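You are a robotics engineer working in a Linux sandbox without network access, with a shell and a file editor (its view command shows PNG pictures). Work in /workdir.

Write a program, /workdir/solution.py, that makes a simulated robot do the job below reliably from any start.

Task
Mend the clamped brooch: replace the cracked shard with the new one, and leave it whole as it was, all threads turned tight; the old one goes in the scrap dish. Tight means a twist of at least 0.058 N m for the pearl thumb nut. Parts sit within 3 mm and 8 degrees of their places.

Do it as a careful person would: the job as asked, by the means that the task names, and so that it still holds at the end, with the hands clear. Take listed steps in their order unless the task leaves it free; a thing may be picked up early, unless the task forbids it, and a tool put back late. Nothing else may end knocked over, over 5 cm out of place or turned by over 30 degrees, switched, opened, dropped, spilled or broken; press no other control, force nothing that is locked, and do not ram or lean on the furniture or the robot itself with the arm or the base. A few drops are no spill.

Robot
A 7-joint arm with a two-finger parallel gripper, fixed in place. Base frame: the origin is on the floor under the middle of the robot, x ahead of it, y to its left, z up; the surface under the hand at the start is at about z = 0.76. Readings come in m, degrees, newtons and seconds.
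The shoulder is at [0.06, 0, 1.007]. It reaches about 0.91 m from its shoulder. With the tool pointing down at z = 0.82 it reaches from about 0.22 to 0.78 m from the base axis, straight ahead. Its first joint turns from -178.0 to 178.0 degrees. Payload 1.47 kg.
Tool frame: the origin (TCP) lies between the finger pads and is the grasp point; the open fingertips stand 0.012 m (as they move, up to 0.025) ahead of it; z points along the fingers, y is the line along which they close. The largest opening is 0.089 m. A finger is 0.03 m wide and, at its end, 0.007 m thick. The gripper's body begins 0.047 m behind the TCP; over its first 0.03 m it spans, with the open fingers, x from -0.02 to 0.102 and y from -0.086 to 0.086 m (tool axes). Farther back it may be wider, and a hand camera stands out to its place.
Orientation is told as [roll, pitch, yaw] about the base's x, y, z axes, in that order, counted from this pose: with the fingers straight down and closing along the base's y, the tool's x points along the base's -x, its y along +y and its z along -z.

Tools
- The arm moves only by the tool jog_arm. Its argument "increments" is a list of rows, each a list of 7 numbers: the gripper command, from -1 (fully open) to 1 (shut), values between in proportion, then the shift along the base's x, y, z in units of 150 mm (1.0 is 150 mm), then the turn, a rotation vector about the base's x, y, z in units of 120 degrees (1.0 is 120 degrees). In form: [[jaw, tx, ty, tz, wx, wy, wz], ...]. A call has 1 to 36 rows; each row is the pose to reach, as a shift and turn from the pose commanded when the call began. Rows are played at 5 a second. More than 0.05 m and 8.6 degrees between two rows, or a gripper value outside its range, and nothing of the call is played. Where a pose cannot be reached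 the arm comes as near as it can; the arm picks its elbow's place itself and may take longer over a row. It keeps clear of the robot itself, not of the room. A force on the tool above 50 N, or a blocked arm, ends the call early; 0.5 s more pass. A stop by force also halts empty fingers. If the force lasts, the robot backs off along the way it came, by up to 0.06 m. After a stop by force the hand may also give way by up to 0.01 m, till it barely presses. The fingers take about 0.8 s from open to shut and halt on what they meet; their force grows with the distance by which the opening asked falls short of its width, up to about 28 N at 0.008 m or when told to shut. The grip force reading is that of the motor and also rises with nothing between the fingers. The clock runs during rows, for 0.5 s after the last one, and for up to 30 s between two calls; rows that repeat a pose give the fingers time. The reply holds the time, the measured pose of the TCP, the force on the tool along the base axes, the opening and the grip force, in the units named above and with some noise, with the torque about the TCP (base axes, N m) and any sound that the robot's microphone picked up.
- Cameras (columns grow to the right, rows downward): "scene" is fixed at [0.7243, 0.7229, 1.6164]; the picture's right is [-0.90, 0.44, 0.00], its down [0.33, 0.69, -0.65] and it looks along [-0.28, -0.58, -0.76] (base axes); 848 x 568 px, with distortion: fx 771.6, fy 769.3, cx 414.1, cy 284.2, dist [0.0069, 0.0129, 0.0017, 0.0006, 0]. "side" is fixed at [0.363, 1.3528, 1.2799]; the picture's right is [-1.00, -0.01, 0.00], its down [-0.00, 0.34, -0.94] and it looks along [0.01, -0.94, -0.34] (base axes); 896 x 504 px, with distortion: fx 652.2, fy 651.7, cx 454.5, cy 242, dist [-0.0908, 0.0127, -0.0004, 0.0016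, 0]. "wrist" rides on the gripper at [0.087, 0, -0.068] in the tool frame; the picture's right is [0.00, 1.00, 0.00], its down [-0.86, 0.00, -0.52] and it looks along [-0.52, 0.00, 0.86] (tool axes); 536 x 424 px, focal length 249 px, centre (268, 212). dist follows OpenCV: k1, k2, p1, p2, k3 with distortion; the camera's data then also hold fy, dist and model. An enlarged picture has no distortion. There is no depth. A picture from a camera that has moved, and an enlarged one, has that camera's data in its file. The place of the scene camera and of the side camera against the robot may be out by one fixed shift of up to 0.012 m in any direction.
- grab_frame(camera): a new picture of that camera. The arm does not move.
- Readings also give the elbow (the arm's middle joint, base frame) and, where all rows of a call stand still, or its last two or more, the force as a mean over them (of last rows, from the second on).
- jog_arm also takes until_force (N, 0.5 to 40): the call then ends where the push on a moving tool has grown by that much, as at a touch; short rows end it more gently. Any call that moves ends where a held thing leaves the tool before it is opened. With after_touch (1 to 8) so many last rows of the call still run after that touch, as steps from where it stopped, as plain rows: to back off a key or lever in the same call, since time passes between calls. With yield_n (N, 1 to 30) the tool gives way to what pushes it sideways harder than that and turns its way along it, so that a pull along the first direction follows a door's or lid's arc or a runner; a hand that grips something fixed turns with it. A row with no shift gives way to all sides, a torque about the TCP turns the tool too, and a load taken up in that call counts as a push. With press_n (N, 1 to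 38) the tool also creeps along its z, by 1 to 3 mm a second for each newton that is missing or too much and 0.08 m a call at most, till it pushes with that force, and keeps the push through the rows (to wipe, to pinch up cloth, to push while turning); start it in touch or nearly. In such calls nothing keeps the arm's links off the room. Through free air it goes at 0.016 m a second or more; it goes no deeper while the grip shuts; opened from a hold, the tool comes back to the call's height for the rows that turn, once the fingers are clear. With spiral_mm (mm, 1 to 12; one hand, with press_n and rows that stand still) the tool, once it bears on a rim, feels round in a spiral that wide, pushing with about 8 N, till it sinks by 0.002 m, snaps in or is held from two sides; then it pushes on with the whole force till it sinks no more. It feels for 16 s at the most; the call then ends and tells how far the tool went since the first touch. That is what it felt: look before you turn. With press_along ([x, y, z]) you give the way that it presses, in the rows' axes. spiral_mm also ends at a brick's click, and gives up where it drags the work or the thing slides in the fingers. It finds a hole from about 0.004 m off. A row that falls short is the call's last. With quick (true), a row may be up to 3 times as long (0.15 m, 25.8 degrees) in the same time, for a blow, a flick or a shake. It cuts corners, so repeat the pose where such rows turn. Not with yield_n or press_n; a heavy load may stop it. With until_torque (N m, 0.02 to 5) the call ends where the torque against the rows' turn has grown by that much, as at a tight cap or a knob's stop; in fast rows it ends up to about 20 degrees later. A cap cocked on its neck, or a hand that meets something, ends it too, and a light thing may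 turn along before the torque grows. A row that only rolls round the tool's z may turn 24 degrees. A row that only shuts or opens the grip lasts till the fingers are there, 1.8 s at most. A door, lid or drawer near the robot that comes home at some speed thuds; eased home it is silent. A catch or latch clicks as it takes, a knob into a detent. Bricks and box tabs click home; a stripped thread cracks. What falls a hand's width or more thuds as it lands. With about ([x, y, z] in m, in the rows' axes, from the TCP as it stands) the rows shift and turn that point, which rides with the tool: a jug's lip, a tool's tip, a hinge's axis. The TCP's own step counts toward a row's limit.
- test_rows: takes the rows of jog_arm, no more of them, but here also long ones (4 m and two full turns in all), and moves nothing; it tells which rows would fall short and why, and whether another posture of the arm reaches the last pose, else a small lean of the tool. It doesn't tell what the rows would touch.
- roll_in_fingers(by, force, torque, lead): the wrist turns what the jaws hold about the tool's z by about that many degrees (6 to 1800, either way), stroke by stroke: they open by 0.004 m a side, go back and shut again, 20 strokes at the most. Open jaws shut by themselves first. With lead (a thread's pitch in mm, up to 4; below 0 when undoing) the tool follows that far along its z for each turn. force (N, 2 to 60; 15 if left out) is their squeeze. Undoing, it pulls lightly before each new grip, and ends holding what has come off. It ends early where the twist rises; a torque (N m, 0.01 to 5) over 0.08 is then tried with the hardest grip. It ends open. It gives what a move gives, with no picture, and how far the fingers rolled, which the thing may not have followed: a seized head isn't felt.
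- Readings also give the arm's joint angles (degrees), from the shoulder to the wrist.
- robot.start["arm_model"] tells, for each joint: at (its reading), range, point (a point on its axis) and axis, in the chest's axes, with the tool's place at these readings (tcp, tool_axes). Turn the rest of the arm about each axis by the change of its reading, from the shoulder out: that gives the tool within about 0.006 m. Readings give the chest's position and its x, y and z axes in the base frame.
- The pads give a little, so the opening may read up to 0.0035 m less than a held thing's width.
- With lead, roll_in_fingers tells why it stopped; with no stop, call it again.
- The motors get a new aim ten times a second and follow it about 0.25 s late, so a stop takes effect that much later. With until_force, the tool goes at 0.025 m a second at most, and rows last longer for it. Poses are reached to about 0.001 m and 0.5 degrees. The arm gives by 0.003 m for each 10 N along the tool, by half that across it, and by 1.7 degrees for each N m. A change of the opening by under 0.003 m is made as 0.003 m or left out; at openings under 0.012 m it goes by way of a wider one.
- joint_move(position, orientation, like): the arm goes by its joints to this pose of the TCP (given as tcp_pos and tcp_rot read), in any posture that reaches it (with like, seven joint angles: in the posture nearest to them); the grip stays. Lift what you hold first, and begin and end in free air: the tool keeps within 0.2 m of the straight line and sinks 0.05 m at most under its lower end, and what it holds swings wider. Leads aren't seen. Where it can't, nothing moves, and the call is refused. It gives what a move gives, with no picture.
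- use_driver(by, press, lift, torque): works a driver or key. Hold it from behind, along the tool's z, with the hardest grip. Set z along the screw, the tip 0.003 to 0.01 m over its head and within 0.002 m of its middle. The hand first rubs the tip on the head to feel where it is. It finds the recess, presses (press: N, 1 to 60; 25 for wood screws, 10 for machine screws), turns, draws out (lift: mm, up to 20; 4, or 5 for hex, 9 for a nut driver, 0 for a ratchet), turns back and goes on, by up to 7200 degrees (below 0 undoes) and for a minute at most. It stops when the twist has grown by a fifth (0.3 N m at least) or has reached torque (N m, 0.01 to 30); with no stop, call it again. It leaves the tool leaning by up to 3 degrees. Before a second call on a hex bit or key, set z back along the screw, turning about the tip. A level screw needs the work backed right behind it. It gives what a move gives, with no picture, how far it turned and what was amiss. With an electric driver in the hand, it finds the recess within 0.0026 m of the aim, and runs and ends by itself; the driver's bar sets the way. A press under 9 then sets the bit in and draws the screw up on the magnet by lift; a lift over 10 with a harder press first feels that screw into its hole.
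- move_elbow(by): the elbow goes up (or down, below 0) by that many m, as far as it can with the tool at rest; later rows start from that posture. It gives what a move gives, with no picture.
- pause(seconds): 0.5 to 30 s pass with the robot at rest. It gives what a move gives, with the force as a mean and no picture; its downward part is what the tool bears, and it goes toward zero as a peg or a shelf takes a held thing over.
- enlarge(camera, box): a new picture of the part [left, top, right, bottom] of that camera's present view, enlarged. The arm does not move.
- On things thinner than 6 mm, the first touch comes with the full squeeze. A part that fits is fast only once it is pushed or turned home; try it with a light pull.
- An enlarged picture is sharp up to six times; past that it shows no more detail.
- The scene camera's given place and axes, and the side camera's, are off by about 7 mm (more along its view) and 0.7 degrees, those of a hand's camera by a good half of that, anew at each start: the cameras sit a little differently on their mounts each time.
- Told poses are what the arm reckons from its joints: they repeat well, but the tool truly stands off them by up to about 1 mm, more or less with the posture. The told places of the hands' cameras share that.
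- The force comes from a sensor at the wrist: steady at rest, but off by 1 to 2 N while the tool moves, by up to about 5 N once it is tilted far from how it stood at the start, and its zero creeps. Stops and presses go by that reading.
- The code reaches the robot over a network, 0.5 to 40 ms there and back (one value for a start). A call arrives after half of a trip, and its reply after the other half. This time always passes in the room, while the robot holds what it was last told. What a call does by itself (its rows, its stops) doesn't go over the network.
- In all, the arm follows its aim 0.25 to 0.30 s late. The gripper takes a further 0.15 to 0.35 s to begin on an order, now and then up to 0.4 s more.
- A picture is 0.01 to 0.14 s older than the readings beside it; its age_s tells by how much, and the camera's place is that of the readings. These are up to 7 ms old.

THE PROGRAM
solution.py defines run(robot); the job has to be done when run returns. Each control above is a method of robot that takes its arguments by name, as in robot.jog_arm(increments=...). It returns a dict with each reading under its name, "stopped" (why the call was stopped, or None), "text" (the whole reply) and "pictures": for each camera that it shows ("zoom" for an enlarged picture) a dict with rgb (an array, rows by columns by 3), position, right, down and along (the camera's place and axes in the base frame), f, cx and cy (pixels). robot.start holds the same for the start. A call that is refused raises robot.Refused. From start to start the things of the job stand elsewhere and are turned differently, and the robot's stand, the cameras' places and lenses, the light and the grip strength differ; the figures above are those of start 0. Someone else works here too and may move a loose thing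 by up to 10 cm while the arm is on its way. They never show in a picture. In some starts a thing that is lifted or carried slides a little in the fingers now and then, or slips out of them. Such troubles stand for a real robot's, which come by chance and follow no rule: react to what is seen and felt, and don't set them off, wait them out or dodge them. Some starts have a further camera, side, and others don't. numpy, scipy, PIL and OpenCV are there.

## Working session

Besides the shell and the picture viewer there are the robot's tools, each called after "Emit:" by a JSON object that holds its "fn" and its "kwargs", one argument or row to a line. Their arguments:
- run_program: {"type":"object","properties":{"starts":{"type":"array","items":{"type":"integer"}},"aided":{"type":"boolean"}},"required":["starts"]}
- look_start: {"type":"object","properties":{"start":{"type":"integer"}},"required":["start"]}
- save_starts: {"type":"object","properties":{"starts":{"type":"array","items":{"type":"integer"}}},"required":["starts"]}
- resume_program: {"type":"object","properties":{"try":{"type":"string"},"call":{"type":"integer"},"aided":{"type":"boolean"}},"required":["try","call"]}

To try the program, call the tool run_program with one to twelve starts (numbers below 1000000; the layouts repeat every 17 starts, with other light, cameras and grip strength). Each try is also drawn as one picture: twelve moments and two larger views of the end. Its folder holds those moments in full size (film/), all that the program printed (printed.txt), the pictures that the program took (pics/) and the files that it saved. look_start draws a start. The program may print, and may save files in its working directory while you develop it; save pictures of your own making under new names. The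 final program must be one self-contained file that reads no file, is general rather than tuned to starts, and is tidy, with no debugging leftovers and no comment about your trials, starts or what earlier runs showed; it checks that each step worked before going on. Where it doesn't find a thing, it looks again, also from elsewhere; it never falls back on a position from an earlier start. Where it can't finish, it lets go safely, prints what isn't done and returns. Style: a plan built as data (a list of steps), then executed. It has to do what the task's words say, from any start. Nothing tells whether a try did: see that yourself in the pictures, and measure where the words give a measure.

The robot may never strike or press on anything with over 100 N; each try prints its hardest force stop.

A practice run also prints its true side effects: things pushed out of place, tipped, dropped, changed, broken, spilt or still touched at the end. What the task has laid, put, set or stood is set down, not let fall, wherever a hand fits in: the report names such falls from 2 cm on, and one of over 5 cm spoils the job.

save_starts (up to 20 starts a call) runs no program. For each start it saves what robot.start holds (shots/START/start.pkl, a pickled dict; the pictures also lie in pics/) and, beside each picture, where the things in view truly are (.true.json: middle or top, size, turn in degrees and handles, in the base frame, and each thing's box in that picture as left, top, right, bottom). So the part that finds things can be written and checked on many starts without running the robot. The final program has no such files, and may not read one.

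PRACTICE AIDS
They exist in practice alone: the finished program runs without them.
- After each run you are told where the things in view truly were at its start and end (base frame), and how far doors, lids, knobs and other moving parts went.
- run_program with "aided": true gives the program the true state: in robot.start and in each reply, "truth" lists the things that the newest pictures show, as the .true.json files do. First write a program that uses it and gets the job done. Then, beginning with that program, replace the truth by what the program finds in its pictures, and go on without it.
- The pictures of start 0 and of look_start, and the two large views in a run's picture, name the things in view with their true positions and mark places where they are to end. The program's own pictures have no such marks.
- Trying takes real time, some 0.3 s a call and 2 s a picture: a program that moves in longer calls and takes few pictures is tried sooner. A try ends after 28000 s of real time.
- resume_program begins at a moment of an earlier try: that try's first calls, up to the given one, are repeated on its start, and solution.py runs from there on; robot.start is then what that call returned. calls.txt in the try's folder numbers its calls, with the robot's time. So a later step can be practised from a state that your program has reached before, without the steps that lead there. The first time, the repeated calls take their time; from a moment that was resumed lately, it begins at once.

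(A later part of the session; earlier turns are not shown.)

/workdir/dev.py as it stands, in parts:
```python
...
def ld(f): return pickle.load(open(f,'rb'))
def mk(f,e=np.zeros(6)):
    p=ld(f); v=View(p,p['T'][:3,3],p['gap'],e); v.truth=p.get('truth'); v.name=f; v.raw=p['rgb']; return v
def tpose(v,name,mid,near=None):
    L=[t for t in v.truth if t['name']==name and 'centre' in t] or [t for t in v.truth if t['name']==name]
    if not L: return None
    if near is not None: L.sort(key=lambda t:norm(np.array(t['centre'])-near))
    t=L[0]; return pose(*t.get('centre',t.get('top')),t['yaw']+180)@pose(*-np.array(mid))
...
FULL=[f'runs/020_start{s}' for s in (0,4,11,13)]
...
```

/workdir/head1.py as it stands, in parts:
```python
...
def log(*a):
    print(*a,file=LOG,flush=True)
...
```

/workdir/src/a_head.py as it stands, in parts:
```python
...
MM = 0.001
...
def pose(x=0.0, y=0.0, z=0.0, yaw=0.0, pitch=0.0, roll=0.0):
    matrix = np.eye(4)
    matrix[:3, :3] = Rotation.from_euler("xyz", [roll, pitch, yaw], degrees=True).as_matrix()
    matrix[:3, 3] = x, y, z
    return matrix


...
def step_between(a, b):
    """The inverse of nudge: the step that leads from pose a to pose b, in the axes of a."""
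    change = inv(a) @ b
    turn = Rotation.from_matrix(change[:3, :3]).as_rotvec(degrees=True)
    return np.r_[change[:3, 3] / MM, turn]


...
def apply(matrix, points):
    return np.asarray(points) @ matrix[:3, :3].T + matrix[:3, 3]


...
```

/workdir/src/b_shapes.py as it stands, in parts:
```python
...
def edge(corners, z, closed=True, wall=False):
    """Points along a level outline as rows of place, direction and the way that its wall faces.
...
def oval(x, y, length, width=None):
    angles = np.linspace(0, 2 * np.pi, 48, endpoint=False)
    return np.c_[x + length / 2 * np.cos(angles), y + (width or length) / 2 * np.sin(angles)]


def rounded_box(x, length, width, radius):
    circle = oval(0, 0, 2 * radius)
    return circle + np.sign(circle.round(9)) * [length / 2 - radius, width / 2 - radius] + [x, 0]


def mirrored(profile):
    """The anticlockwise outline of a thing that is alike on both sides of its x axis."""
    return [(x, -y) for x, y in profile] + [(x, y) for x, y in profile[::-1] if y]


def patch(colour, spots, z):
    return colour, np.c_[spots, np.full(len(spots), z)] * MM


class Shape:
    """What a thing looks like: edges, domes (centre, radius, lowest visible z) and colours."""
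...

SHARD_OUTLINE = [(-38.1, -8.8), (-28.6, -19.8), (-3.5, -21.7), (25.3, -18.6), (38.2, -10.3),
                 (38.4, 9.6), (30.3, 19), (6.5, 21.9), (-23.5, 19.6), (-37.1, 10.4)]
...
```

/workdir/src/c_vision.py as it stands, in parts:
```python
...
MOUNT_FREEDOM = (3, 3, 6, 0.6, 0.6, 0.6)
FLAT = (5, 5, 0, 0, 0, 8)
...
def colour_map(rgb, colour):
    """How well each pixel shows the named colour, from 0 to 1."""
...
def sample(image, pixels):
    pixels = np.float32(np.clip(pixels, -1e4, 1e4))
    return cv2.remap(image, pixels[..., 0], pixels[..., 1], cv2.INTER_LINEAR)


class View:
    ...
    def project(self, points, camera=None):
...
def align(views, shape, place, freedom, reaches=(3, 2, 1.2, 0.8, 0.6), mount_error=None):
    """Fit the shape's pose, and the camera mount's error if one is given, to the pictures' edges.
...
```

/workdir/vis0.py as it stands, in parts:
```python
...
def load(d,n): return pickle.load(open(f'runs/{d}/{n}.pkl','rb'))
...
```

```bash
cd /workdir && cat dev.py fitshape.py t1.py t2.py show.py; python3 -c "
import pickle
print(pickle.load(open('P.pkl','rb')))
print(pickle.load(open('CAL.pkl','rb')))
"; ls runs; ls runs/020_start0
```

```text
import pickle,glob,json,time,sys
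exec(open('src/a_head.py').read()+open('src/b_shapes.py').read()+open('src/c_vision.py').read())
from mont import montage
def ld(f): return pickle.load(open(f,'rb'))
def mk(f,e=np.zeros(6)):
    p=ld(f); v=View(p,p['T'][:3,3],p['gap'],e); v.truth=p.get('truth'); v.name=f; v.raw=p['rgb']; return v
def tpose(v,name,mid,near=None):
    L=[t for t in v.truth if t['name']==name and 'centre' in t] or [t for t in v.truth if t['name']==name]
    if not L: return None
    if near is not None: L.sort(key=lambda t:norm(np.array(t['centre'])-near))
    t=L[0]; return pose(*t.get('centre',t.get('top')),t['yaw']+180)@pose(*-np.array(mid))
def draw(v,shape,place,im=None,scale=1,col=(255,0,255)):
    if im is None:
        im=cv2.resize(v.raw[...,::-1],None,fx=scale,fy=scale,interpolation=cv2.INTER_CUBIC)
        m=cv2.resize(v.clear,None,fx=scale,fy=scale)<.5; im[m]=im[m]//2+np.uint8([0,0,50])
    P,_=shape.edges_seen_from(apply(inv(place),v.camera[:3,3]))
    for x,y in (v.project(apply(place,P))+.5)*scale-.5:
        if 0<=x<im.shape[1]-1 and 0<=y<im.shape[0]-1: im[round(y),round(x)]=col; 
        if scale>=1.5 and 0<=x<im.shape[1]-2 and 0<=y<im.shape[0]-2: im[round(y):round(y)+2,round(x):round(x)+2]=col
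    return im
def rect(v,place,z,ur,vr,res):
    u=np.arange(ur[0],ur[1],res); w=np.arange(vr[1],vr[0],-res)
    G=np.stack([*np.meshgrid(u,w),np.full((len(w),len(u)),z)],-1)*MM
    q=v.project(apply(place,G)); return sample(np.float32(v.raw),q),sample(v.clear,q)
def gridlines(im,ur,vr,res,step=10):
    im=np.ascontiguousarray(np.clip(im,0,255).astype(np.uint8)); o=im.copy()
    for u in range(int(np.ceil(ur[0]/step))*step,ur[1],step):
        x=int(round((u-ur[0])/res)); cv2.line(o,(x,0),(x,9999),(255,0,255),1); cv2.putText(im,str(u),(x+2,12),0,0.45,(255,255,255),1)
    for v in range(int(np.ceil(vr[0]/step))*step,vr[1],step):
        y=int(round((vr[1]-v)/res)); cv2.line(o,(0,y),(9999,y),(255,0,255),1); cv2.putText(im,str(v),(0,y-2),0,0.45,(255,255,255),1)
    return cv2.addWeighted(im,.7,o,.3,0)
FULL=[f'runs/020_start{s}' for s in (0,4,11,13)]
np.set_printoptions(suppress=True,precision=2,linewidth=170)
from dev import *
import dev,os
from scipy.spatial import cKDTree
P0=dict(sz=6.7,sb=0.3,hd=5.6,
 bx=-27.5,bl=181,bw=50,bz=11,s0=-110.5,s1=55,sv=17,sd=6.5,sdz=12.5,
 pr=6.1,pz=9.7,nd=14.5,nz=11.5,nb=14.5,pd=11.8,
 hz=2.3,w42=3.5,w20=6.3,w0=6.5,w30=7.5,w45=9,w54=6,tip=58,neckz=1.5,w56=3.3,
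 oz=1.0,o0=-112,o1=5,o2=9.5,o3=13.5,o4=15.8,o5=16,o6=14,o7=9.5,ax=-84,al=20,aw=16.5,az=0.,fx=47,fd=9.5,fz=3.5,
 gl=56.5,gw=12.6,gz=2.7,gh=5.4,jd=10,jz=10.5,lz=0.5,kd=12.4,kz=10.,
 dl=108,dw=74,dr=10,dz=15.5,lbl=52,lbw=16,lbz=3.5)
c,s=np.cos(np.radians(-.58)),np.sin(np.radians(-.58))
for i,(x,y) in enumerate(SHARD_OUTLINE): P0[f'x{i}']=c*x-s*y; P0[f'y{i}']=s*x+c*y
for i,(x,y) in enumerate([(3.3,7.5),(3.5,9.5),(6.5,12.5),(11,14.6),(18.7,14.9),(17.5,10.5),(15.5,7.5)]): P0[f'lx{i}']=x; P0[f'ly{i}']=y
if os.path.exists('P.pkl'): P0.update(ld('P.pkl'))
def lifted(edges,x=0,z=0): return [e+np.r_[x*MM,0,z*MM,np.zeros(6)] for e in edges]
def build(P):
    g=type('G',(),P); out=[(P[f'x{i}'],P[f'y{i}']) for i in range(10)]
    holes=lambda d,z:[edge(oval(x,0,d),z) for x in(-20,20)]
    shard=[edge(out,g.sz),edge(out,g.sb,wall=True)]
    spoon=[edge(mirrored([(-42,g.w42),(-20,g.w20),(0,g.w0),(30,g.w30),(45,g.w45),(54,g.w54),(g.tip,0)]),g.hz,closed=False),
       edge([(-56,g.w56),(-42,g.w42)],g.neckz,closed=False),edge([(-56,-g.w56),(-42,-g.w42)],g.neckz,closed=False),
       edge(mirrored([(-66,g.o7),(-73,g.o6),(-81,g.o5),(-88,g.o4),(-97,g.o3),(-105,g.o2),(-110,g.o1),(g.o0,0)]),g.oz,closed=False),
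       edge(oval(g.ax,0,g.al,g.aw),g.az),edge(oval(g.fx,0,g.fd),g.fz)]
    leaf=np.array([(P[f'lx{i}'],P[f'ly{i}']) for i in range(7)])
    leaves=[edge(leaf*[a,b],g.lz,closed=False) for a in(1,-1) for b in(1,-1)]
    jewel=[edge(oval(0,0,g.jd),g.jz),edge(oval(0,0,g.kd),g.kz)]
    bar=[edge(rounded_box(0,g.gl,g.gw,g.gw/2),g.gz)]
    nut=[edge(oval(0,0,g.nd),g.nz,wall=True),edge(oval(0,0,g.pd),g.nz,wall=True)]
    base=[edge(rounded_box(g.bx,g.bl,g.bw,2),g.bz)]+[edge(oval(x,y,g.sd),g.sdz) for x in(g.s0,g.s1) for y in(-g.sv,g.sv)]
    dome=lambda x,z:((x,0,g.pz+z),g.pr,z+11)
    return dict(shard=Shape(shard+holes(g.hd,g.sz)),spoon=Shape(spoon+holes(g.gh,g.hz)),spray=Shape(leaves+jewel+bar+holes(g.gh,g.gz)),
      nut=Shape(nut+[edge(oval(0,0,g.nb),0,wall=True)],domes=[dome(0,0)]),
      dish=Shape([edge(rounded_box(0,g.dl,g.dw,g.dr),g.dz),edge(rounded_box(0,g.lbl,g.lbw,.1),g.lbz)]),
      brooch=Shape(base+lifted(shard,0,30)+lifted(spoon,0,37)+lifted(leaves+jewel,0,40)+lifted(nut,20,43)+lifted(nut,-20,43),domes=[dome(20,43),dome(-20,43)]))
MID=dict(nut=('pearl thumb nut',(0,0,.008)),spray=('leaf spray',(0,0,.0063)),spoon=('jewelled spoon',(-.0275,0,.001)),old=('cracked shard',(0,0,.0035)),new=('new shard',(0,0,.0035)),dish=('scrap dish',(0,0,0)))
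def truepose(v,k):
    n,m=MID[k.rstrip('AB')]; X=tpose(v,n,[0,0,0],apply(v.tool,[{'nutA':-.008,'nutB':.008}.get(k,0),0,.02]))
    if k=='spoon' and X[2,3]<.77: X=X@pose(pitch=2.1)
    return X@pose(*-np.array(m))
def kind(k): return {'old':'shard','new':'shard'}.get(k,k.rstrip('AB'))
if __name__=='__main__':
  CAL=ld('CAL.pkl'); P=dict(P0); names=list(P)
  items=[]
  for r,d in enumerate(FULL):
    B,e=CAL[d]
    for f in sorted(glob.glob(d+'/*.pkl')):
        tag=os.path.basename(f)[4:-4]; st,_,k=tag.partition('_')
        if tag.startswith('cal'): items.append([r,mk(f,e),'brooch',None])
        elif tag in('dish',) or (st in('pre','put','on') and not (st=='on' and 'nut' in k) and tag!='put_old'):
            k=k or 'dish'; v=mk(f,e); X=truepose(v,k)
            z=X[2,3]-.76; lv=[0,.002,.011,.03,.037,.04] if k=='spoon' else [0,.011,.03,.037,.04]; X[2,3]=.76+min(lv,key=lambda a:abs(a-z))
            if k=='spoon' and z<.01: X[2,3]=.762
            if k=='dish': X[2,3]=.76
            items.append([r,v,kind(k),X])
  Bs=[CAL[d][0] for d in FULL]; Es=[CAL[d][1].copy() for d in FULL]
  for it,reach in enumerate((.7,.6,.6,.6,.6)):
    S=build(P); DS=[]
    for n in names:
        DS.append(build({**P,n:P[n]+1e-3}))
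    N=len(names)+9*4+3*len(items); H=np.zeros((N,N)); b=np.zeros(N); sc={}
    for j,(r,v,k,X) in enumerate(items):
        v.correct(Es[r]); X=Bs[r] if X is None else X
        if it==0 and k!='brooch': X=items[j][3]=align([v],S[k],X,[5,5,0,0,0,0 if k=='nut' else 5])[0]
        pts,found,nr,w=edge_matches(v,S[k],X,reach); eye=apply(inv(X),v.camera[:3,3]); ppm=v.pixels_per_mm(X[:3,3])
        res=lambda p,X=X,cam=None:((v.project(apply(X,p),cam)-found)*nr).sum(1)/ppm
        r0=res(pts); w0=w; w=w/(1+(r0/(.3*reach))**2); cols=[];idx=[]
        sc.setdefault(k,[]).append((w0*np.exp(-(r0/.4)**2/2)).mean())
        for i,D in enumerate(DS):
            q=D[k].edges_seen_from(eye)[0]; dd,ii=cKDTree(q).query(pts); q=np.where((dd<5e-6)[:,None],q[ii],pts)
            cols.append((res(q)-r0)/1e-3); idx.append(i)
        o=len(names)+9*r
        for i in range(6): cols.append((res(pts,X,v.told@nudge(Es[r]+1e-3*np.eye(6)[i]))-r0)/1e-3); idx.append(o+i)
        for i,a in enumerate((0,1,5)): cols.append((res(pts,X@nudge(1e-3*np.eye(6)[a]))-r0)/1e-3); idx.append(o+6+i if k=='brooch' else len(names)+36+3*j+i)
        J=np.array(cols); H[np.ix_(idx,idx)]+=J*w@J.T; b[idx]+=J@(w*r0)
    x=-np.linalg.solve(H+np.diag(np.r_[np.full(len(names),3.),np.full(N-len(names),.3)]),b)
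    for i,n in enumerate(names): P[n]+=x[i]
    st=lambda a:nudge([a[0],a[1],0,0,0,a[2]])
    for r in range(4): o=len(names)+9*r; Es[r]+=x[o:o+6]; Bs[r]=Bs[r]@st(x[o+6:o+9])
    for j,I in enumerate(items):
        if I[3] is not None: I[3]=I[3]@st(x[len(names)+36+3*j:][:3])
    print(it,{k:round(float(np.mean(v)),3) for k,v in sc.items()})
  print({k:round(float(v),2) for k,v in P.items()})
  for r,d in enumerate(FULL): print(d,Bs[r][:2,3]*1000,yaw_of(Bs[r]),Es[r]); CAL[d]=(Bs[r],Es[r])
  pickle.dump(CAL,open('CAL.pkl','wb')); pickle.dump(P,open('P.pkl','wb'))
  ims=[];seen={}
  for r,v,k,X in items:
    if r==0 and seen.setdefault(k,0)<(1 if k in('dish','brooch','nut','shard','spoon','spray') else 0): seen[k]+=1; ims.append(draw(v,S[k],Bs[r] if X is None else X,scale=1.5))
  cv2.imwrite('v/a.png',montage(ims,3,(640,506)))
from dev import *
CAL={}
for d in FULL:
    V=[mk(f) for f in sorted(glob.glob(d+'/*cal*.pkl'))]
    B0=tpose(V[1],'leaf spray',[0,0,0]); B0[2,3]=.76
    t=time.time()
    S=[align([v],BROOCH,candidates(v,BROOCH,B0,.015,range(-4,5,2),.001,1)[0][1],FLAT)[0] for v in V]
    B,e,s=calibrate(V,S,B0)
    print(d,step_between(B0,B),e,s,time.time()-t); CAL[d]=(B,e)
pickle.dump(CAL,open('CAL.pkl','wb'))
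from fitshape import *
CAL=ld('CAL.pkl'); S=build(P0)
for d in FULL:
    B,e=CAL[d]; print(d)
    for f in sorted(glob.glob(d+'/*cal*')):
        v=mk(f,e); X,_,s=align([v],S['brooch'],B,FLAT,(1,.6,.6)); print('  ',step_between(B,X)[[0,1,5]],round(s,2),end='')
    print()
    for f in sorted(glob.glob(d+'/*nut*.pkl')):
        st,k=os.path.basename(f)[4:-4].split('_')
        if st not in('grip','hover','pre'): continue
        v=mk(f,e); T=truepose(v,k)
        if st!='hover': T[2,3]=.76; X,_,s=align([v],S['nut'],T,[3,3,0,0,0,0])
        else: T[2,3]=v.tool[2,3]-h; X,_,s=align([v],S['nut'],T,[3,3,0,0,0,0])
        if st=='grip': h=v.tool[2,3]-.76
        print('    ',st,k,(inv(v.tool)@X)[:3,3]*1000,X[:2,3]*1000,round(s,2))
import sys,glob,pickle,cv2
from mont import montage
# show.py cols w  pattern...
cols=int(sys.argv[1]); w=int(sys.argv[2]); F=[f for p in sys.argv[3:] for f in sorted(glob.glob(p))]
cv2.imwrite('v/a.png',montage([pickle.load(open(f,'rb'))['rgb'][...,::-1] for f in F],cols,(w,w*424//536),[f.split('start')[1][:-4] for f in F]))
{'sz': np.float64(6.591865710947501), 'sb': np.float64(0.573464044904465), 'hd': np.float64(5.451666336066426), 'bx': np.float64(-27.6334769635382), 'bl': np.float64(181.57344306473485), 'bw': np.float64(50.11962496856895), 'bz': np.float64(12.451845007758074), 's0': np.float64(-110.71241943948941), 's1': np.float64(54.822478395229105), 'sv': np.float64(16.907503909866275), 'sd': np.float64(6.423754541481558), 'sdz': np.float64(13.41191411650968), 'pr': np.float64(6.73713462488807), 'pz': np.float64(9.302307446213366), 'nd': np.float64(14.906514396028582), 'nz': np.float64(10.466341916314866), 'nb': np.float64(14.970142131977868), 'pd': np.float64(12.485233105656075), 'hz': np.float64(2.6769197393095565), 'w42': np.float64(3.656774570200501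), 'w20': np.float64(6.69492409724812), 'w0': np.float64(6.650687998880944), 'w30': np.float64(7.585744321265301), 'w45': np.float64(9.09776995116383), 'w54': np.float64(6.725330385377474), 'tip': np.float64(58.32039833174587), 'neckz': np.float64(2.4998895010409385), 'w56': np.float64(3.345832008595295), 'oz': np.float64(2.809645610851043), 'o0': np.float64(-112.9893250667614), 'o1': np.float64(6.546153283324902), 'o2': np.float64(10.542380585539759), 'o3': np.float64(14.28908122382457), 'o4': np.float64(16.171881649757967), 'o5': np.float64(16.255036079353694), 'o6': np.float64(14.418636054377881), 'o7': np.float64(10.043464782520116), 'ax': np.float64(-87.08676715617246), 'al': np.float64(21.54710748539106), 'aw': np.float64(17.760440179543085), 'az': np.float64(-1.0292978874897634), 'fx': np.float64(46.97075335065286), 'fd': np.float64(9.888111277835957), 'fz': np.float64(2.7018585239358783), 'gl': np.float64(56.894333413004446), 'gw': np.float64(13.112173180297937), 'gz': np.float64(2.1763596956666578), 'gh': np.float64(4.8277255195572355), 'jd': np.float64(10.172348478030358), 'jz': np.float64(10.046570415053205), 'lz': np.float64(-0.044559892794710114), 'kd': np.float64(11.815641071722593), 'kz': np.float64(9.491290261784139), 'dl': np.float64(108.08710017354666), 'dw': np.float64(73.17521932734788), 'dr': np.float64(9.626497481658058), 'dz': np.float64(14.793592463141149), 'lbl': np.float64(60.07567141878539), 'lbw': np.float64(16.26434367594897), 'lbz': np.float64(3.998154168958792), 'x0': np.float64(-38.861585898330716), 'y0': np.float64(-9.173570233424982), 'x1': np.float64(-28.71205445150035), 'y1': np.float64(-19.950747853025963), 'x2': np.float64(-3.3024683726671737), 'y2': np.float64(-21.91550759923979), 'x3': np.float64(24.933479726160982), 'y3': np.float64(-18.888157966847643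), 'x4': np.float64(37.77281066880477), 'y4': np.float64(-10.976381731776332), 'x5': np.float64(38.64007789875793), 'y5': np.float64(9.331146526238925), 'x6': np.float64(29.956652225492153), 'y6': np.float64(18.79045267433925), 'x7': np.float64(6.658879973111469), 'y7': np.float64(21.76402614512557), 'x8': np.float64(-23.928619117452257), 'y8': np.float64(19.759269539438073), 'x9': np.float64(-37.79479279434345), 'y9': np.float64(10.746348013621116), 'lx0': np.float64(2.687732586767681), 'ly0': np.float64(7.588397735054618), 'lx1': np.float64(3.085204664453629), 'ly1': np.float64(9.265250753401235), 'lx2': np.float64(5.7015231781535975), 'ly2': np.float64(12.071308909719967), 'lx3': np.float64(9.523801331705307), 'ly3': np.float64(14.435908512864641), 'lx4': np.float64(19.69675271621049), 'ly4': np.float64(15.54306116375156), 'lx5': np.float64(16.552418239542817), 'ly5': np.float64(9.003277799381046), 'lx6': np.float64(15.410470144650688), 'ly6': np.float64(7.562887598329448)}
{'runs/020_start0': (array([[ 0.00331111, -0.99999452,  0.        ,  0.45006013],
       [ 0.99999452,  0.00331111,  0.        ,  0.3627747 ],
       [ 0.        ,  0.        ,  1.        ,  0.76      ],
       [ 0.        ,  0.        ,  0.        ,  1.        ]]), array([-1.03845365,  0.26987451, -5.34733948, -0.5529273 , -0.21108608,
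        0.54047071])), 'runs/020_start4': (array([[ 0.00138685, -0.99999904,  0.        ,  0.40002881],
       [ 0.99999904,  0.00138685,  0.        ,  0.46279215],
       [ 0.        ,  0.        ,  1.        ,  0.76      ],
       [ 0.        ,  0.        ,  0.        ,  1.        ]]), array([-0.66179476, -1.02995435,  1.50961286,  0.107878  ,  0.56802346,
        0.02929562])), 'runs/020_start11': (array([[ 0.70991407, -0.70428831,  0.        ,  0.64653931],
       [ 0.70428831,  0.70991407,  0.        , -0.06050649],
       [ 0.        ,  0.        ,  1.        ,  0.76      ],
       [ 0.        ,  0.        ,  0.        ,  1.        ]]), array([ 0.45522789, -3.47301428, -7.23120666, -0.42180569, -0.22929752,
       -0.07746623])), 'runs/020_start13': (array([[ 9.07756651e-04, -9.99999588e-01,  0.00000000e+00,
         4.50245190e-01],
       [ 9.99999588e-01,  9.07756651e-04,  0.00000000e+00,
         4.13174592e-01],
       [ 0.00000000e+00,  0.00000000e+00,  1.00000000e+00,
         7.60000000e-01],
       [ 0.00000000e+00,  0.00000000e+00,  0.00000000e+00,
         1.00000000e+00]]), array([-2.63711237, -4.11671675, -6.1647031 ,  0.29758633,  0.26063146,
       -0.30299662]))}
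002_start0
003_start0
004_start0
005_start0
006_start0
007_start0
008_start0
009_start0
010_start0
011_start0
012_start0
013_start0
013_start1
013_start11
013_start4
013_start7
013_start8
014_start0
015_start0
016_start0
017_start0
018_start0
019_start0
020_start0
020_start11
020_start13
020_start4
021_start0
022_start19
022_start20
022_start22
022_start23
022_start26
022_start27
022_start29
022_start31
022_start32
022_start33
022_start35
022_start41
001_over.pkl
002_over2.pkl
003_cal0.pkl
004_cal1.pkl
005_cal2.pkl
006_cal3.pkl
007_cal4.pkl
008_lift_nutA.pkl
009_down_nutA.pkl
010_put_nutA.pkl
011_lift_nutB.pkl
012_down_nutB.pkl
013_put_nutB.pkl
014_pre_spray.pkl
015_grip_spray.pkl
016_lift_spray.pkl
017_down_spray.pkl
018_put_spray.pkl
019_pre_spoon.pkl
020_grip_spoon.pkl
021_lift_spoon.pkl
022_down_spoon.pkl
023_put_spoon.pkl
024_dish.pkl
025_pre_old.pkl
026_grip_old.pkl
027_lift_old.pkl
028_dish_held.pkl
029_down_old.pkl
030_put_old.pkl
031_bare.pkl
032_pre_new.pkl
033_grip_new.pkl
034_lift_new.pkl
035_hover_new.pkl
036_on_new.pkl
037_pre_spoon.pkl
038_grip_spoon.pkl
039_lift_spoon.pkl
040_hover_spoon.pkl
041_on_spoon.pkl
042_pre_spray.pkl
043_grip_spray.pkl
044_lift_spray.pkl
045_hover_spray.pkl
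046_on_spray.pkl
047_pre_nutB.pkl
048_grip_nutB.pkl
049_lift_nutB.pkl
050_hover_nutB.pkl
051_on_nutB.pkl
052_pre_nutA.pkl
053_grip_nutA.pkl
054_lift_nutA.pkl
055_hover_nutA.pkl
056_on_nutA.pkl
057_end.pkl
calls.txt
film
film.png
log.txt
pics
printed.txt
solution.py
```

View /workdir/start0/pics/000_scene.png

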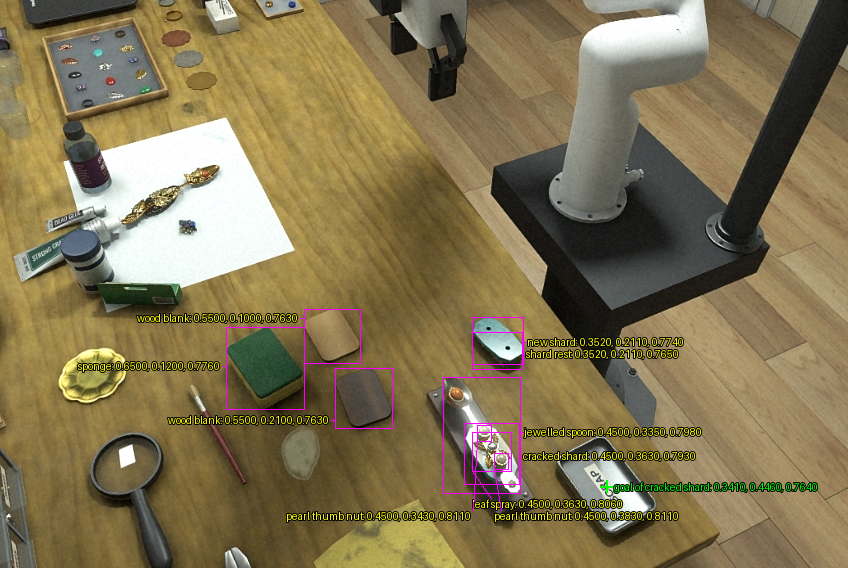

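View /workdir/start0/pics/000_wrist.png

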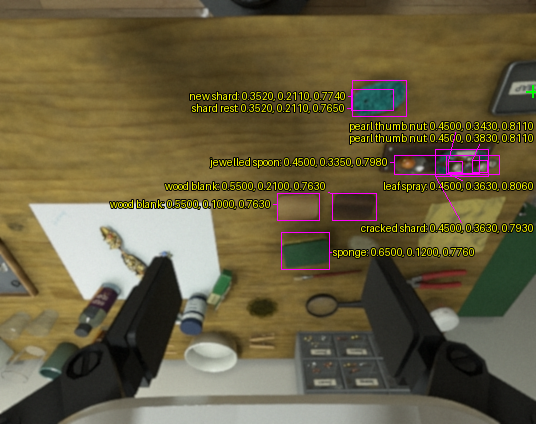

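```bash
cd /workdir && export OMP_NUM_THREADS=1 OPENBLAS_NUM_THREADS=1 && python3 show.py 4 400 'runs/020_start0/00[1246]*' 'runs/020_start0/0{08}*' 'runs/020_start0/008*' 'runs/020_start0/01[0458]*' 'runs/020_start0/02[0348]*' 'runs/020_start0/03[0-2]*' && cat mont.py
```

```text
import cv2,numpy as np,pickle
def montage(ims,cols,size=None,labels=None):
    out=[]
    for i,im in enumerate(ims):
        if size: im=cv2.resize(im,size,interpolation=cv2.INTER_AREA if im.shape[1]>size[0] else cv2.INTER_CUBIC)
        im=im.copy()
        if labels: cv2.putText(im,str(labels[i]),(4,18),0,0.6,(0,255,255),2)
        out.append(im)
    while len(out)%cols: out.append(np.zeros_like(out[0]))
    return np.vstack([np.hstack(out[i:i+cols]) for i in range(0,len(out),cols)])
```

View /workdir/v/a.png

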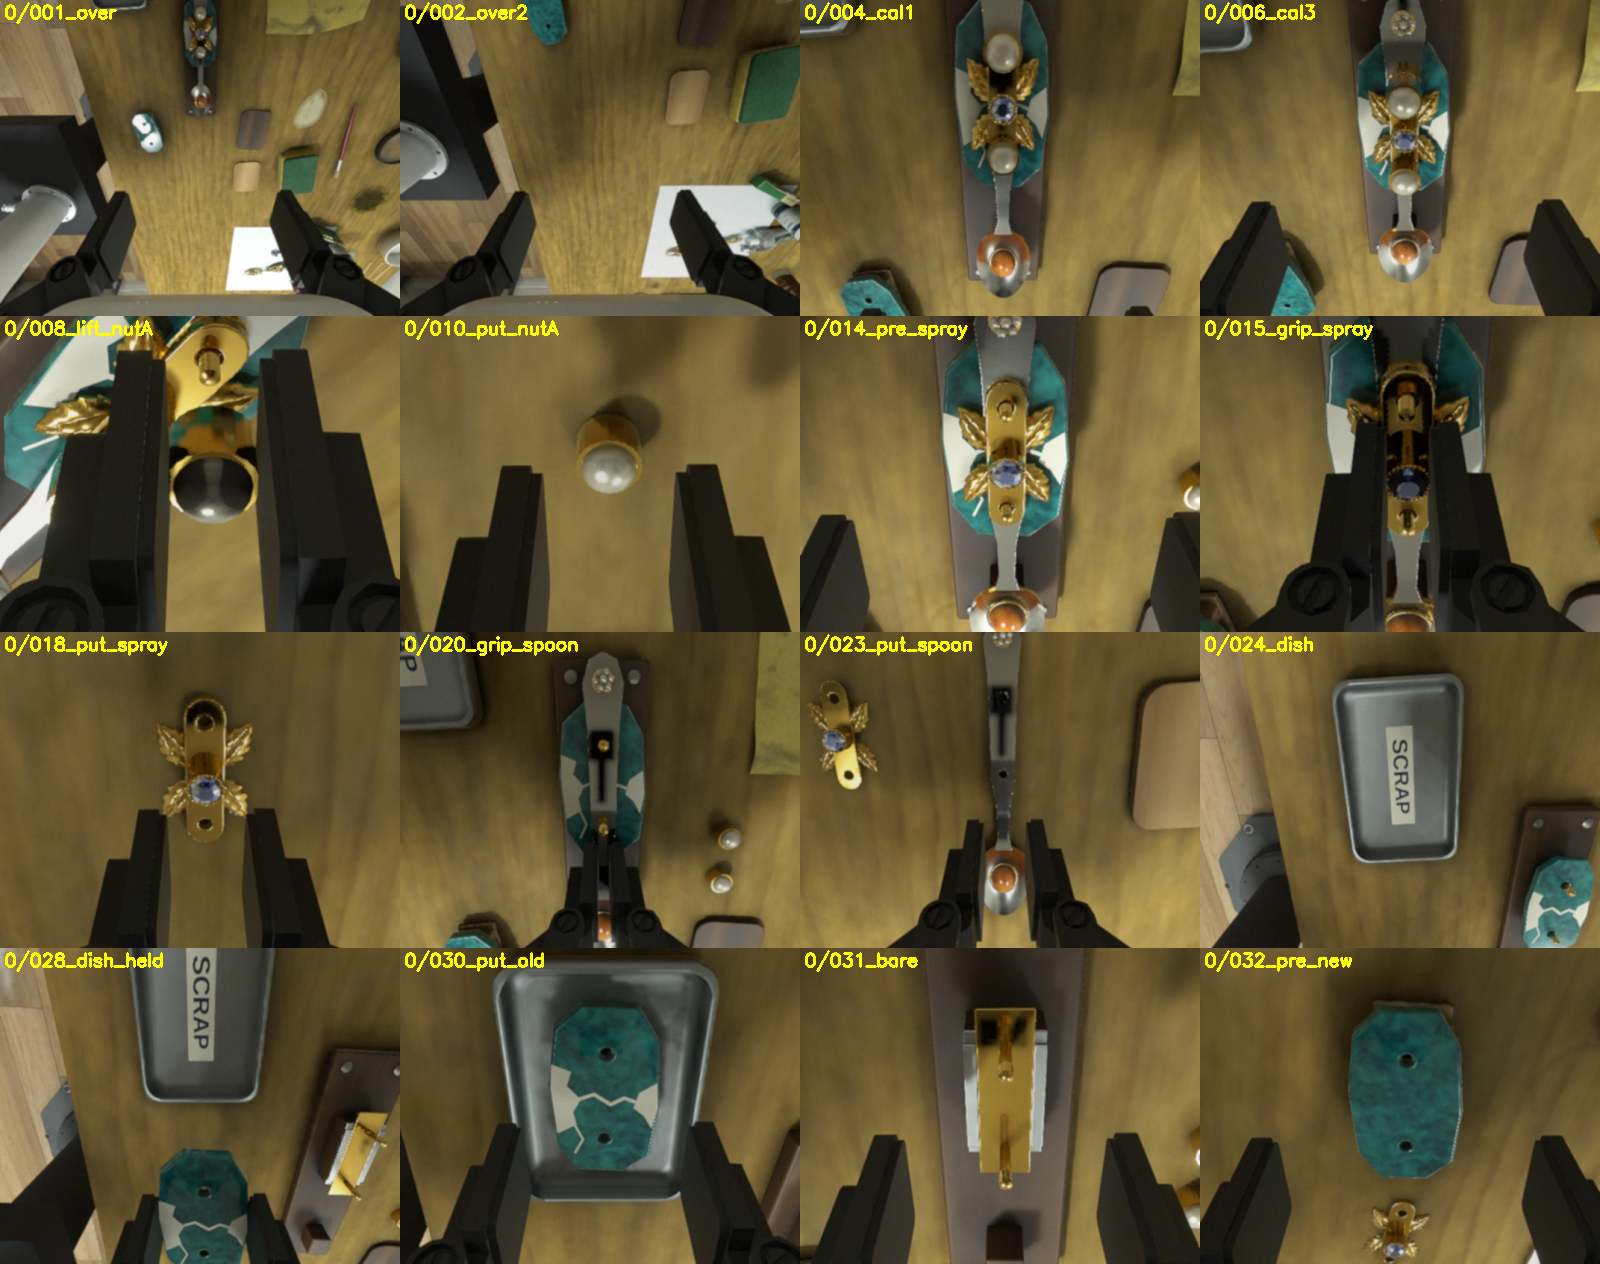

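```bash
cd /workdir && export OMP_NUM_THREADS=1 OPENBLAS_NUM_THREADS=1 && python3 - <<'E'
s=open('src/b_shapes.py').read()
i=s.index('SHARD_OUTLINE =')
s=s[:i]+'''def moved(rows, x=0, z=0):
    return [edges + MM * np.r_[x, 0, z, np.zeros(6)] for edges in rows]


def holes(diameter, z):
    return [edge(oval(x, 0, diameter), z) for x in (-20, 20)]


SHARD_OUTLINE = [(-38.9, -9.2), (-28.7, -20.0), (-3.3, -21.9), (24.9, -18.9), (37.8, -11.0),
                 (38.6, 9.3), (30.0, 18.8), (6.7, 21.8), (-23.9, 19.8), (-37.8, 10.8)]
SHARD_EDGES = [edge(SHARD_OUTLINE, 6.6), edge(SHARD_OUTLINE, 0.6, wall=True)]
SHARD_GLAZE = [(x, y) for x in (-28, 14, 28) for y in (-12, 12)]
SPOON_EDGES = [
    edge(mirrored([(-56, 3.35), (-42, 3.65), (-20, 6.7), (0, 6.65), (30, 7.6), (45, 9.1), (54, 6.7),
                   (58.3, 0)]), 2.7, closed=False),
    edge(mirrored([(-66, 10), (-73, 14.4), (-81, 16.3), (-88, 16.2), (-97, 14.3), (-105, 10.5),
                   (-110, 6.5), (-113, 0)]), 2.8, closed=False),
    edge(oval(47, 0, 9.9), 2.7)]
LEAF = np.array([(2.7, 7.6), (3.1, 9.3), (5.7, 12.1), (9.5, 14.4), (19.7, 15.5), (16.6, 9), (15.4, 7.6)])
SPRAY_EDGES = [edge(LEAF * [x, y], 0, closed=False) for x in (-1, 1) for y in (-1, 1)] + [
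    edge(oval(0, 0, 10.2), 10), edge(oval(0, 0, 11.8), 9.5)]
NUT_EDGES = [edge(oval(0, 0, diameter), 10.5, wall=True) for diameter in (12.5, 14.9)]
PLATE_EDGES = [edge(rounded_box(-27.6, 181.6, 50.1, 2), 12.5)] + [
    edge(oval(x, y, 6.4), 13.4) for x in (-110.7, 54.8) for y in (-16.9, 16.9)]

SHARD = Shape(SHARD_EDGES + holes(5.45, 6.6), [patch("teal", SHARD_GLAZE, 6.6)])
SPOON = Shape(SPOON_EDGES + holes(4.85, 2.7),
              [patch("amber", oval(-86, 0, 7)[::8], 3),
               patch("grey", [(x, 0) for x in (-50, -35, -8, 8, 32)], 2.7)])
SPRAY = Shape(SPRAY_EDGES + [edge(rounded_box(0, 56.9, 13.1, 6.55), 2.2)] + holes(4.85, 2.2),
              [patch("blue", oval(0, 0, 5)[::8], 11.5)])
NUT = Shape(NUT_EDGES + [edge(oval(0, 0, 15), 0, wall=True)], [patch("grey", oval(0, 0, 6)[::8], 15)],
            domes=[((0, 0, 9.3), 6.74, 11)])
DISH = Shape([edge(rounded_box(0, 108.1, 73.2, 9.6), 14.8), edge(rounded_box(0, 60, 16.3, 0.1), 4)],
             [patch("grey", rounded_box(0, 80, 44, 1)[::6], 4)])
BROOCH = Shape(PLATE_EDGES + moved(SHARD_EDGES, z=30) + moved(SPOON_EDGES, z=37)
               + moved(SPRAY_EDGES, z=40) + moved(NUT_EDGES, 20, 43) + moved(NUT_EDGES, -20, 43),
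               [patch("teal", [(x, y) for x in (-30, 28) for y in (-12, 12)], 36.6),
                patch("amber", oval(-86, 0, 7)[::8], 40)],
               domes=[((x, 0, 52.3), 6.74, 54) for x in (-20, 20)])


'''
open('src/b_shapes.py','w').write(s)
E
cat > t3.py <<'E'
from dev import *
import os
CAL=ld('CAL.pkl')
MID=dict(nut=('pearl thumb nut',(0,0,.008)),spray=('leaf spray',(0,0,.0063)),spoon=('jewelled spoon',(-.0275,0,.001)),old=('cracked shard',(0,0,.0035)),new=('new shard',(0,0,.0035)),dish=('scrap dish',(0,0,0)))
SH=dict(nut=NUT,spray=SPRAY,spoon=SPOON,old=SHARD,new=SHARD,dish=DISH)
def truepose(v,k):
    n,m=MID[k.rstrip('AB')]; X=tpose(v,n,[0,0,0],apply(v.tool,[{'nutA':-.008,'nutB':.008}.get(k,0),0,.02]))
    if X is None: return None
    if k=='spoon' and X[2,3]<.77: X=X@pose(pitch=2.1)
    X=X@pose(*-np.array(m))
    if k=='dish': X[2,3]=.76
    return X
if __name__=='__main__':
  for d in FULL:
    B,e=CAL[d]
    V=[mk(f,e) for f in sorted(glob.glob(d+'/*cal*.pkl'))]
    B2,e2,s=align(V,BROOCH,B,FLAT+MOUNT_FREEDOM,(1,.8,.6,.6),e)
    print(d,B2[:2,3]*1000,step_between(B,B2)[[0,1,5]],e2,s)
    print('   ',[ (step_between(B2,align([v],BROOCH,B2,FLAT,(1,.6,.6))[0])[[0,1,5]]) for v in V])
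    for f in sorted(glob.glob(d+'/*.pkl')):
        st,_,k=os.path.basename(f)[4:-4].partition('_')
        if st=='dish' and not k: k='dish'
        elif st not in('pre',): continue
        v=mk(f,e); X=truepose(v,k); S=SH[k.rstrip('AB')]
        X,_,s=align([v],S,X,FLAT)
        out=''
        for c,p in S.colours:
            rgb=sample(v.rgb,v.project(apply(X,p))[None])[0]; L=np.log(rgb+8)
            out+=f' {c} rgb{np.median(rgb,0).round()} warm {np.median(L[:,0]-L[:,1]):.2f} yel {np.median(L[:,1]-L[:,2]):.2f} m {colour_map(rgb,c).mean():.2f}'
        print('  ',k,round(s,2),out)
E
python3 t3.py
```

```text
runs/020_start0 [450.06 362.78] [0.01 0.   0.01] [-1.04  0.43 -5.45 -0.51 -0.21  0.53] 0.6238787329535069
    [array([-0.04,  0.04,  0.02]), array([-0.05, -0.03, -0.02]), array([-0.14, -0.01, -0.04]), array([ 0.11, -0.  ,  0.06]), array([ 0.12,  0.01, -0.  ])]
   spray 0.85  blue rgb[100. 104. 117.] warm -0.06 yel -0.16 m 0.91
   spoon 0.85  amber rgb[185. 117.  55.] warm 0.43 yel 0.71 m 0.39 grey rgb[61. 62. 55.] warm 0.00 yel 0.13 m 1.00
   dish 0.91  grey rgb[102. 107. 102.] warm -0.04 yel 0.06 m 1.00
   old 0.85  teal rgb[40. 93. 89.] warm -0.69 yel 0.05 m 0.83
   new 0.87  teal rgb[35. 72. 67.] warm -0.65 yel 0.07 m 1.00
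   spoon 0.89  amber rgb[201. 132.  65.] warm 0.41 yel 0.70 m 0.34 grey rgb[61. 61. 54.] warm 0.02 yel 0.17 m 1.00
   spray 0.79  blue rgb[74. 77. 85.] warm -0.04 yel -0.10 m 0.75
   nutB 0.99  grey rgb[207. 206. 180.] warm 0.01 yel 0.13 m 1.00
   nutA 0.99  grey rgb[186. 182. 158.] warm 0.01 yel 0.13 m 1.00
runs/020_start4 [400.03 462.8 ] [0.01 0.   0.01] [-0.67 -0.98  1.6   0.13  0.57  0.03] 0.6449466350695167
    [array([ 0.01,  0.02, -0.04]), array([ 0.06, -0.03, -0.03]), array([-0.06,  0.  , -0.  ]), array([ 0.14, -0.07,  0.1 ]), array([-0.14,  0.07,  0.03])]
   spray 0.86  blue rgb[116. 120. 136.] warm -0.06 yel -0.15 m 0.92
   spoon 0.89  amber rgb[196. 123.  62.] warm 0.45 yel 0.68 m 0.50 grey rgb[126. 132. 113.] warm -0.02 yel 0.07 m 1.00
   dish 0.93  grey rgb[177. 184. 181.] warm -0.04 yel 0.02 m 1.00
   old 0.9  teal rgb[ 64. 141. 135.] warm -0.70 yel 0.04 m 0.83
   new 0.92  teal rgb[ 78. 152. 148.] warm -0.61 yel 0.04 m 0.67
   spoon 0.91  amber rgb[185. 115.  58.] warm 0.46 yel 0.63 m 0.50 grey rgb[56. 58. 57.] warm 0.03 yel 0.16 m 1.00
   spray 0.84  blue rgb[82. 86. 97.] warm -0.03 yel -0.11 m 0.78
   nutB 0.99  grey rgb[229. 221. 192.] warm 0.03 yel 0.13 m 1.00
   nutA 0.99  grey rgb[217. 210. 181.] warm 0.03 yel 0.13 m 1.00
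runs/020_start11 [646.54 -60.51] [-0.    0.   -0.01] [ 0.45 -3.44 -7.23 -0.41 -0.23 -0.06] 0.615719066474811
    [array([-0.31,  0.09,  0.12]), array([ 0.35, -0.04, -0.07]), array([-0.21, -0.03, -0.02]), array([ 0.01,  0.01, -0.13]), array([ 0.15, -0.02,  0.  ])]
   spray 0.86  blue rgb[ 87.  89. 107.] warm -0.05 yel -0.16 m 0.95
   spoon 0.87  amber rgb[172. 109.  59.] warm 0.44 yel 0.54 m 0.39 grey rgb[73. 73. 70.] warm -0.01 yel 0.07 m 1.00
   dish 0.94  grey rgb[155. 164. 168.] warm -0.05 yel -0.02 m 1.00
   old 0.86  teal rgb[ 51. 100.  97.] warm -0.57 yel 0.03 m 0.83
   new 0.91  teal rgb[ 51. 102.  99.] warm -0.64 yel 0.02 m 1.00
   spoon 0.89  amber rgb[219. 145.  78.] warm 0.40 yel 0.61 m 0.29 grey rgb[79. 80. 76.] warm 0.01 yel 0.07 m 1.00
   spray 0.81  blue rgb[118. 128. 150.] warm -0.06 yel -0.18 m 0.98
   nutB 0.99  grey rgb[174. 170. 150.] warm 0.02 yel 0.12 m 1.00
   nutA 0.99  grey rgb[187. 183. 162.] warm 0.02 yel 0.12 m 1.00
runs/020_start13 [450.25 413.18] [ 0.01 -0.   -0.01] [-2.66 -4.05 -6.21  0.32  0.27 -0.29] 0.6495167250263066
    [array([0.16, 0.05, 0.09]), array([-0.03, -0.11,  0.  ]), array([-0.08,  0.02, -0.05]), array([ 0.09, -0.04, -0.01]), array([-0.14, -0.04, -0.08])]
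   spray 0.86  blue rgb[104. 110. 128.] warm -0.06 yel -0.19 m 0.93
   spoon 0.89  amber rgb[184. 114.  60.] warm 0.45 yel 0.62 m 0.49 grey rgb[115. 114. 102.] warm -0.01 yel 0.07 m 1.00
   dish 0.84  grey rgb[208. 219. 220.] warm -0.05 yel -0.00 m 1.00
   old 0.87  teal rgb[ 75. 157. 152.] warm -0.67 yel 0.03 m 0.83
   new 0.88  teal rgb[ 64. 123. 116.] warm -0.60 yel 0.04 m 1.00
   spoon 0.89  amber rgb[217. 140.  71.] warm 0.42 yel 0.69 m 0.38 grey rgb[85. 86. 79.] warm 0.02 yel 0.10 m 1.00
   spray 0.84  blue rgb[120. 128. 149.] warm -0.05 yel -0.16 m 0.95
   nutB 0.99  grey rgb[225. 221. 195.] warm 0.02 yel 0.12 m 1.00
   nutA 0.99  grey rgb[222. 216. 191.] warm 0.02 yel 0.12 m 1.00
```

```bash
cd /workdir && grep -h "jog" runs/020_start*/log.txt runs/021_start0/log.txt | sed -E 's/.* w [0-9.]+ [0-9.]+ ?//' | sed -E 's/[0-9.]+/#/g' | sort | uniq -c | sort -rn | head; grep -v "^LOOK" runs/020_start11/log.txt | grep -E "FEEL|FIT|PUT|GRIP|pull|TIGHT|CHECK|early|TABLE|SOUND" | cut -c1-200; sed -n 1,60p runs/021_start0/solution.py | tail -5; tail -30 runs/021_start0/solution.py
```

```text
   1278 
     44 stopped in row #: the force on the tool changed by as much as was asked; the commanded po
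     33 stopped in row #: the force on the tool changed by as much as was asked; the commanded pos
     15 stopped in row #: the torque grew by the amount asked; the commanded pose is now the measu
      6 stopped in row #: it sank and bears again, or is held from two sides; the commanded pose i
      1 stopped in row #: the torque grew by the amount asked; the commanded pose is now the meas
TABLE 0.7601
FEEL nutA -40 [ 0.29 -1.14 -0.2 ] [-0.5, 2.6, 0.0]
FEEL nutA 40 [-0.23 -0.22  0.3 ] [-2.9, -1.3, 0.3]
pull 25 0.0 [1.5, 2.4, -2.2]
pull 26 0.0 [-0.5, 4.0, -1.4]
pull 27 9.999999999998899e-05 [2.2, 3.4, -3.6]
pull 28 0.001100000000000101 [-1.2, 2.6, -0.4]
pull 29 0.0004999999999999449 [1.0, 3.0, -0.4]
pull 30 0.0012999999999999678 [-1.2, 2.5, -0.4]
pull 31 0.0012999999999999678 [0.8, 3.4, -1.0]
pull 32 0.00019999999999997797 [0.8, 2.8, -0.8]
pull 33 0.0017000000000000348 [-0.9, 2.7, -0.6]
PUT nutA 0.0019000000000000059 stopped in row 9: the force on the tool changed by as much as was asked; the commanded pose now lies on the row's line, as far along as the tool got
FEEL nutB -40 [ 0.2  -1.03 -0.3 ] [0.7, 2.6, 0.0]
FEEL nutB 40 [ 0.11 -0.07 -0.1 ] [-2.2, 0.4, 0.1]
pull 25 0.0 [1.0, 3.1, -1.2]
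pull 26 0.0 [1.8, 3.5, -3.3]
pull 27 0.0 [0.6, 3.4, -2.0]
pull 28 0.0011999999999999789 [0.2, 3.2, -0.5]
pull 29 0.0017000000000000348 [-0.4, 3.1, -0.5]
PUT nutB 0.000900000000000005 stopped in row 12: the force on the tool changed by as much as was asked; the commanded pose now lies on the row's line, as far along as the tool got
GRIP spray 0.012 27.8 [0.0, 0.3, 0.3]
PUT spray 9.999999999998205e-05 stopped in row 11: the force on the tool changed by as much as was asked; the commanded pose now lies on the row's line, as far along as the tool got
GRIP spoon 0.0073 28.1 [-0.5, 0.1, 0.1]
PUT spoon -0.000244344521941893 stopped in row 10: the force on the tool changed by as much as was asked; the commanded pose now lies on the row's line, as far along as the tool got
GRIP old 0.044 27.6 [0.1, -0.2, 0.3]
PUT old 0.004206666666666685 stopped in row 6: the force on the tool changed by as much as was asked; the commanded pose now lies on the row's line, as far along as the tool got
GRIP new 0.044 27.7 [-0.1, -0.2, 0.3]
FIT new 0 0 -0.3 [-0.1, 0.0, 0.8] [-0.1 -0.2]
GRIP spoon 0.0073 27.8 [0.3, -0.8, 0.3]
FIT spoon 0 0 11.4 [-0.3, -0.7, -0.2] [0.4 0. ]
FIT spoon 1 0 10.9 [-0.3, -0.4, -0.7] [0.  0.1]
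FIT spoon -1 0 10.7 [0.6, 0.2, -1.2] [0.6 0.7]
FIT spoon 0 1 -0.4 [-0.2, -0.7, 0.0] [0.2 0.7]
GRIP spray 0.012 27.9 [0.1, -0.4, 0.1]
FIT spray 0 0 8.9 [-0.4, 0.2, 0.2] [0.2 0.3]
FIT spray 1 0 9.4 [-0.3, -0.1, 0.4] [ 0.6 -0. ]
FIT spray -1 0 8.3 [-0.4, 0.1, -0.3] [0.1 0.5]
FIT spray 0 1 -0.2 [0.1, -0.1, 0.6] [0.4 0.2]
GRIP nutB 0.0147 28.0 [0.0, 0.0, -0.1]
FIT nutB 0 0 0.6 [-1.6, 1.8, -0.2] [0.  0.9]
TIGHT nutB 25 -39.8 None
TIGHT nutB 26 -39.7 None
TIGHT nutB 27 -39.9 None
TIGHT nutB 28 8.4 stopped in row 7: the torque grew by the amount asked; the commanded pose is now the measured one
CHECK nutB 39.0 stopped in row 2: the torque grew by the amount asked; the commanded pose is now the measured one
GRIP nutA 0.0145 27.7 [0.0, 0.2, -0.2]
FIT nutA 0 0 -0.8 [-1.1, 0.5, 0.4] [-0.1  1.1]
TIGHT nutA 25 -40.2 None
TIGHT nutA 26 -40.1 None
TIGHT nutA 27 -39.9 None
TIGHT nutA 28 -10.6 stopped in row 11: the torque grew by the amount asked; the commanded pose is now the measured one
CHECK nutA 39.8 stopped in row 2: the torque grew by the amount asked; the commanded pose is now the measured one
            s.play([(raised(T,.002),s.gap),(T,s.gap)])
    def grip(s,w): s.play([(s.aim,w)])
    def lower(s,d,f=2): return s.move(raised(s.aim,-d),step=.001,until_force=f)
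    def look(s,P,half,tag):
        T=s.T; R=T[:3,:3]; d=R.T@(np.array(P)-T[:3,3])-[.087,0,-.068]
 'nutB':dict(name='pearl thumb nut',seat=(-.02,.043),G=grasp(.0028,.015,-.008),open=.023,w=.0147,half=.025,mid=(0,0,.008),park=(-.075,-.085)),
 'spray':dict(name='leaf spray',seat=(0,.040),G=grasp(.0035,.015),open=.02,w=.012,half=.04,mid=(0,0,.0063),park=(-.25,.085)),
 'spoon':dict(name='jewelled spoon',seat=(0,.037),G=grasp(-.003,.008,-.057,14),open=.018,w=.0067,half=.075,mid=(-.0275,0,.001),park=(-.25,0)),
 'old':dict(name='cracked shard',seat=(0,.030),G=grasp(.0005,.044),open=.06,w=.044,half=.05,mid=(0,0,.0035)),
 'new':dict(name='new shard',seat=(0,.030),G=grasp(.0005,.044),open=.06,w=.044,half=.05,mid=(0,0,.0035)),
}

def run(robot):
    import re
    robot.start=robot.pause(seconds=0.5)
    a=Arm(robot); a.gap=0
    B=pose([.45,.363,TABLE],rz(90)); P=PARTS['spray']; S=B@pose([0,0,.040]); h=.013
    def st():
        t=[t for t in a.call('enlarge',camera='wrist',box=[230,200,306,260])['truth'] if 'spray' in t['name']][0]
        Y=pose(np.array(t['centre'])-[0,0,.0063],rz(t['yaw']+180)); D=inv(a.T@inv(P['G']))@Y
        return np.round(D[:3,3]*1000,1).tolist(),t['yaw'],t['tilt']
    for name in ('f10','yield','press','spiral'):
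        for dx,dy,yaw in ((1,0,0),(0,1,0),(-1.5,0,0),(0,-1.5,0),(2,0,0),(0,2,0),(0,0,3)):
            T=raised(S@pose([dx/1000,dy/1000,0],rz(yaw))@P['G'],h); a.move(T); t0=a.r['time']
            if name=='f10': a.lower(h+.003,10)
            if name=='yield': a.move(raised(T,-h-.003),step=.001,until_force=10,yield_n=2)
            if name=='press':
                a.lower(h+.003,2); a.play([(a.aim,0)]*8,press_n=8,yield_n=2)
            if name=='spiral':
                a.lower(h+.003,2)
                if a.T[2,3]-T[2,3]+h>.002:
                    a.play([(a.aim,0)]*2,press_n=8,spiral_mm=3); log(a.r['text'])
            dz=a.T[2,3]-T[2,3]+h
            print(name,dx,dy,yaw,'dz',round(dz*1000,1),a.r['force'],np.round((inv(S@P['G'])@a.T)[:2,3]*1000,1),round(a.r['time']-t0,1),st())
            a.aim=a.T; a.move(raised(a.aim,h-dz),step=.002)
```

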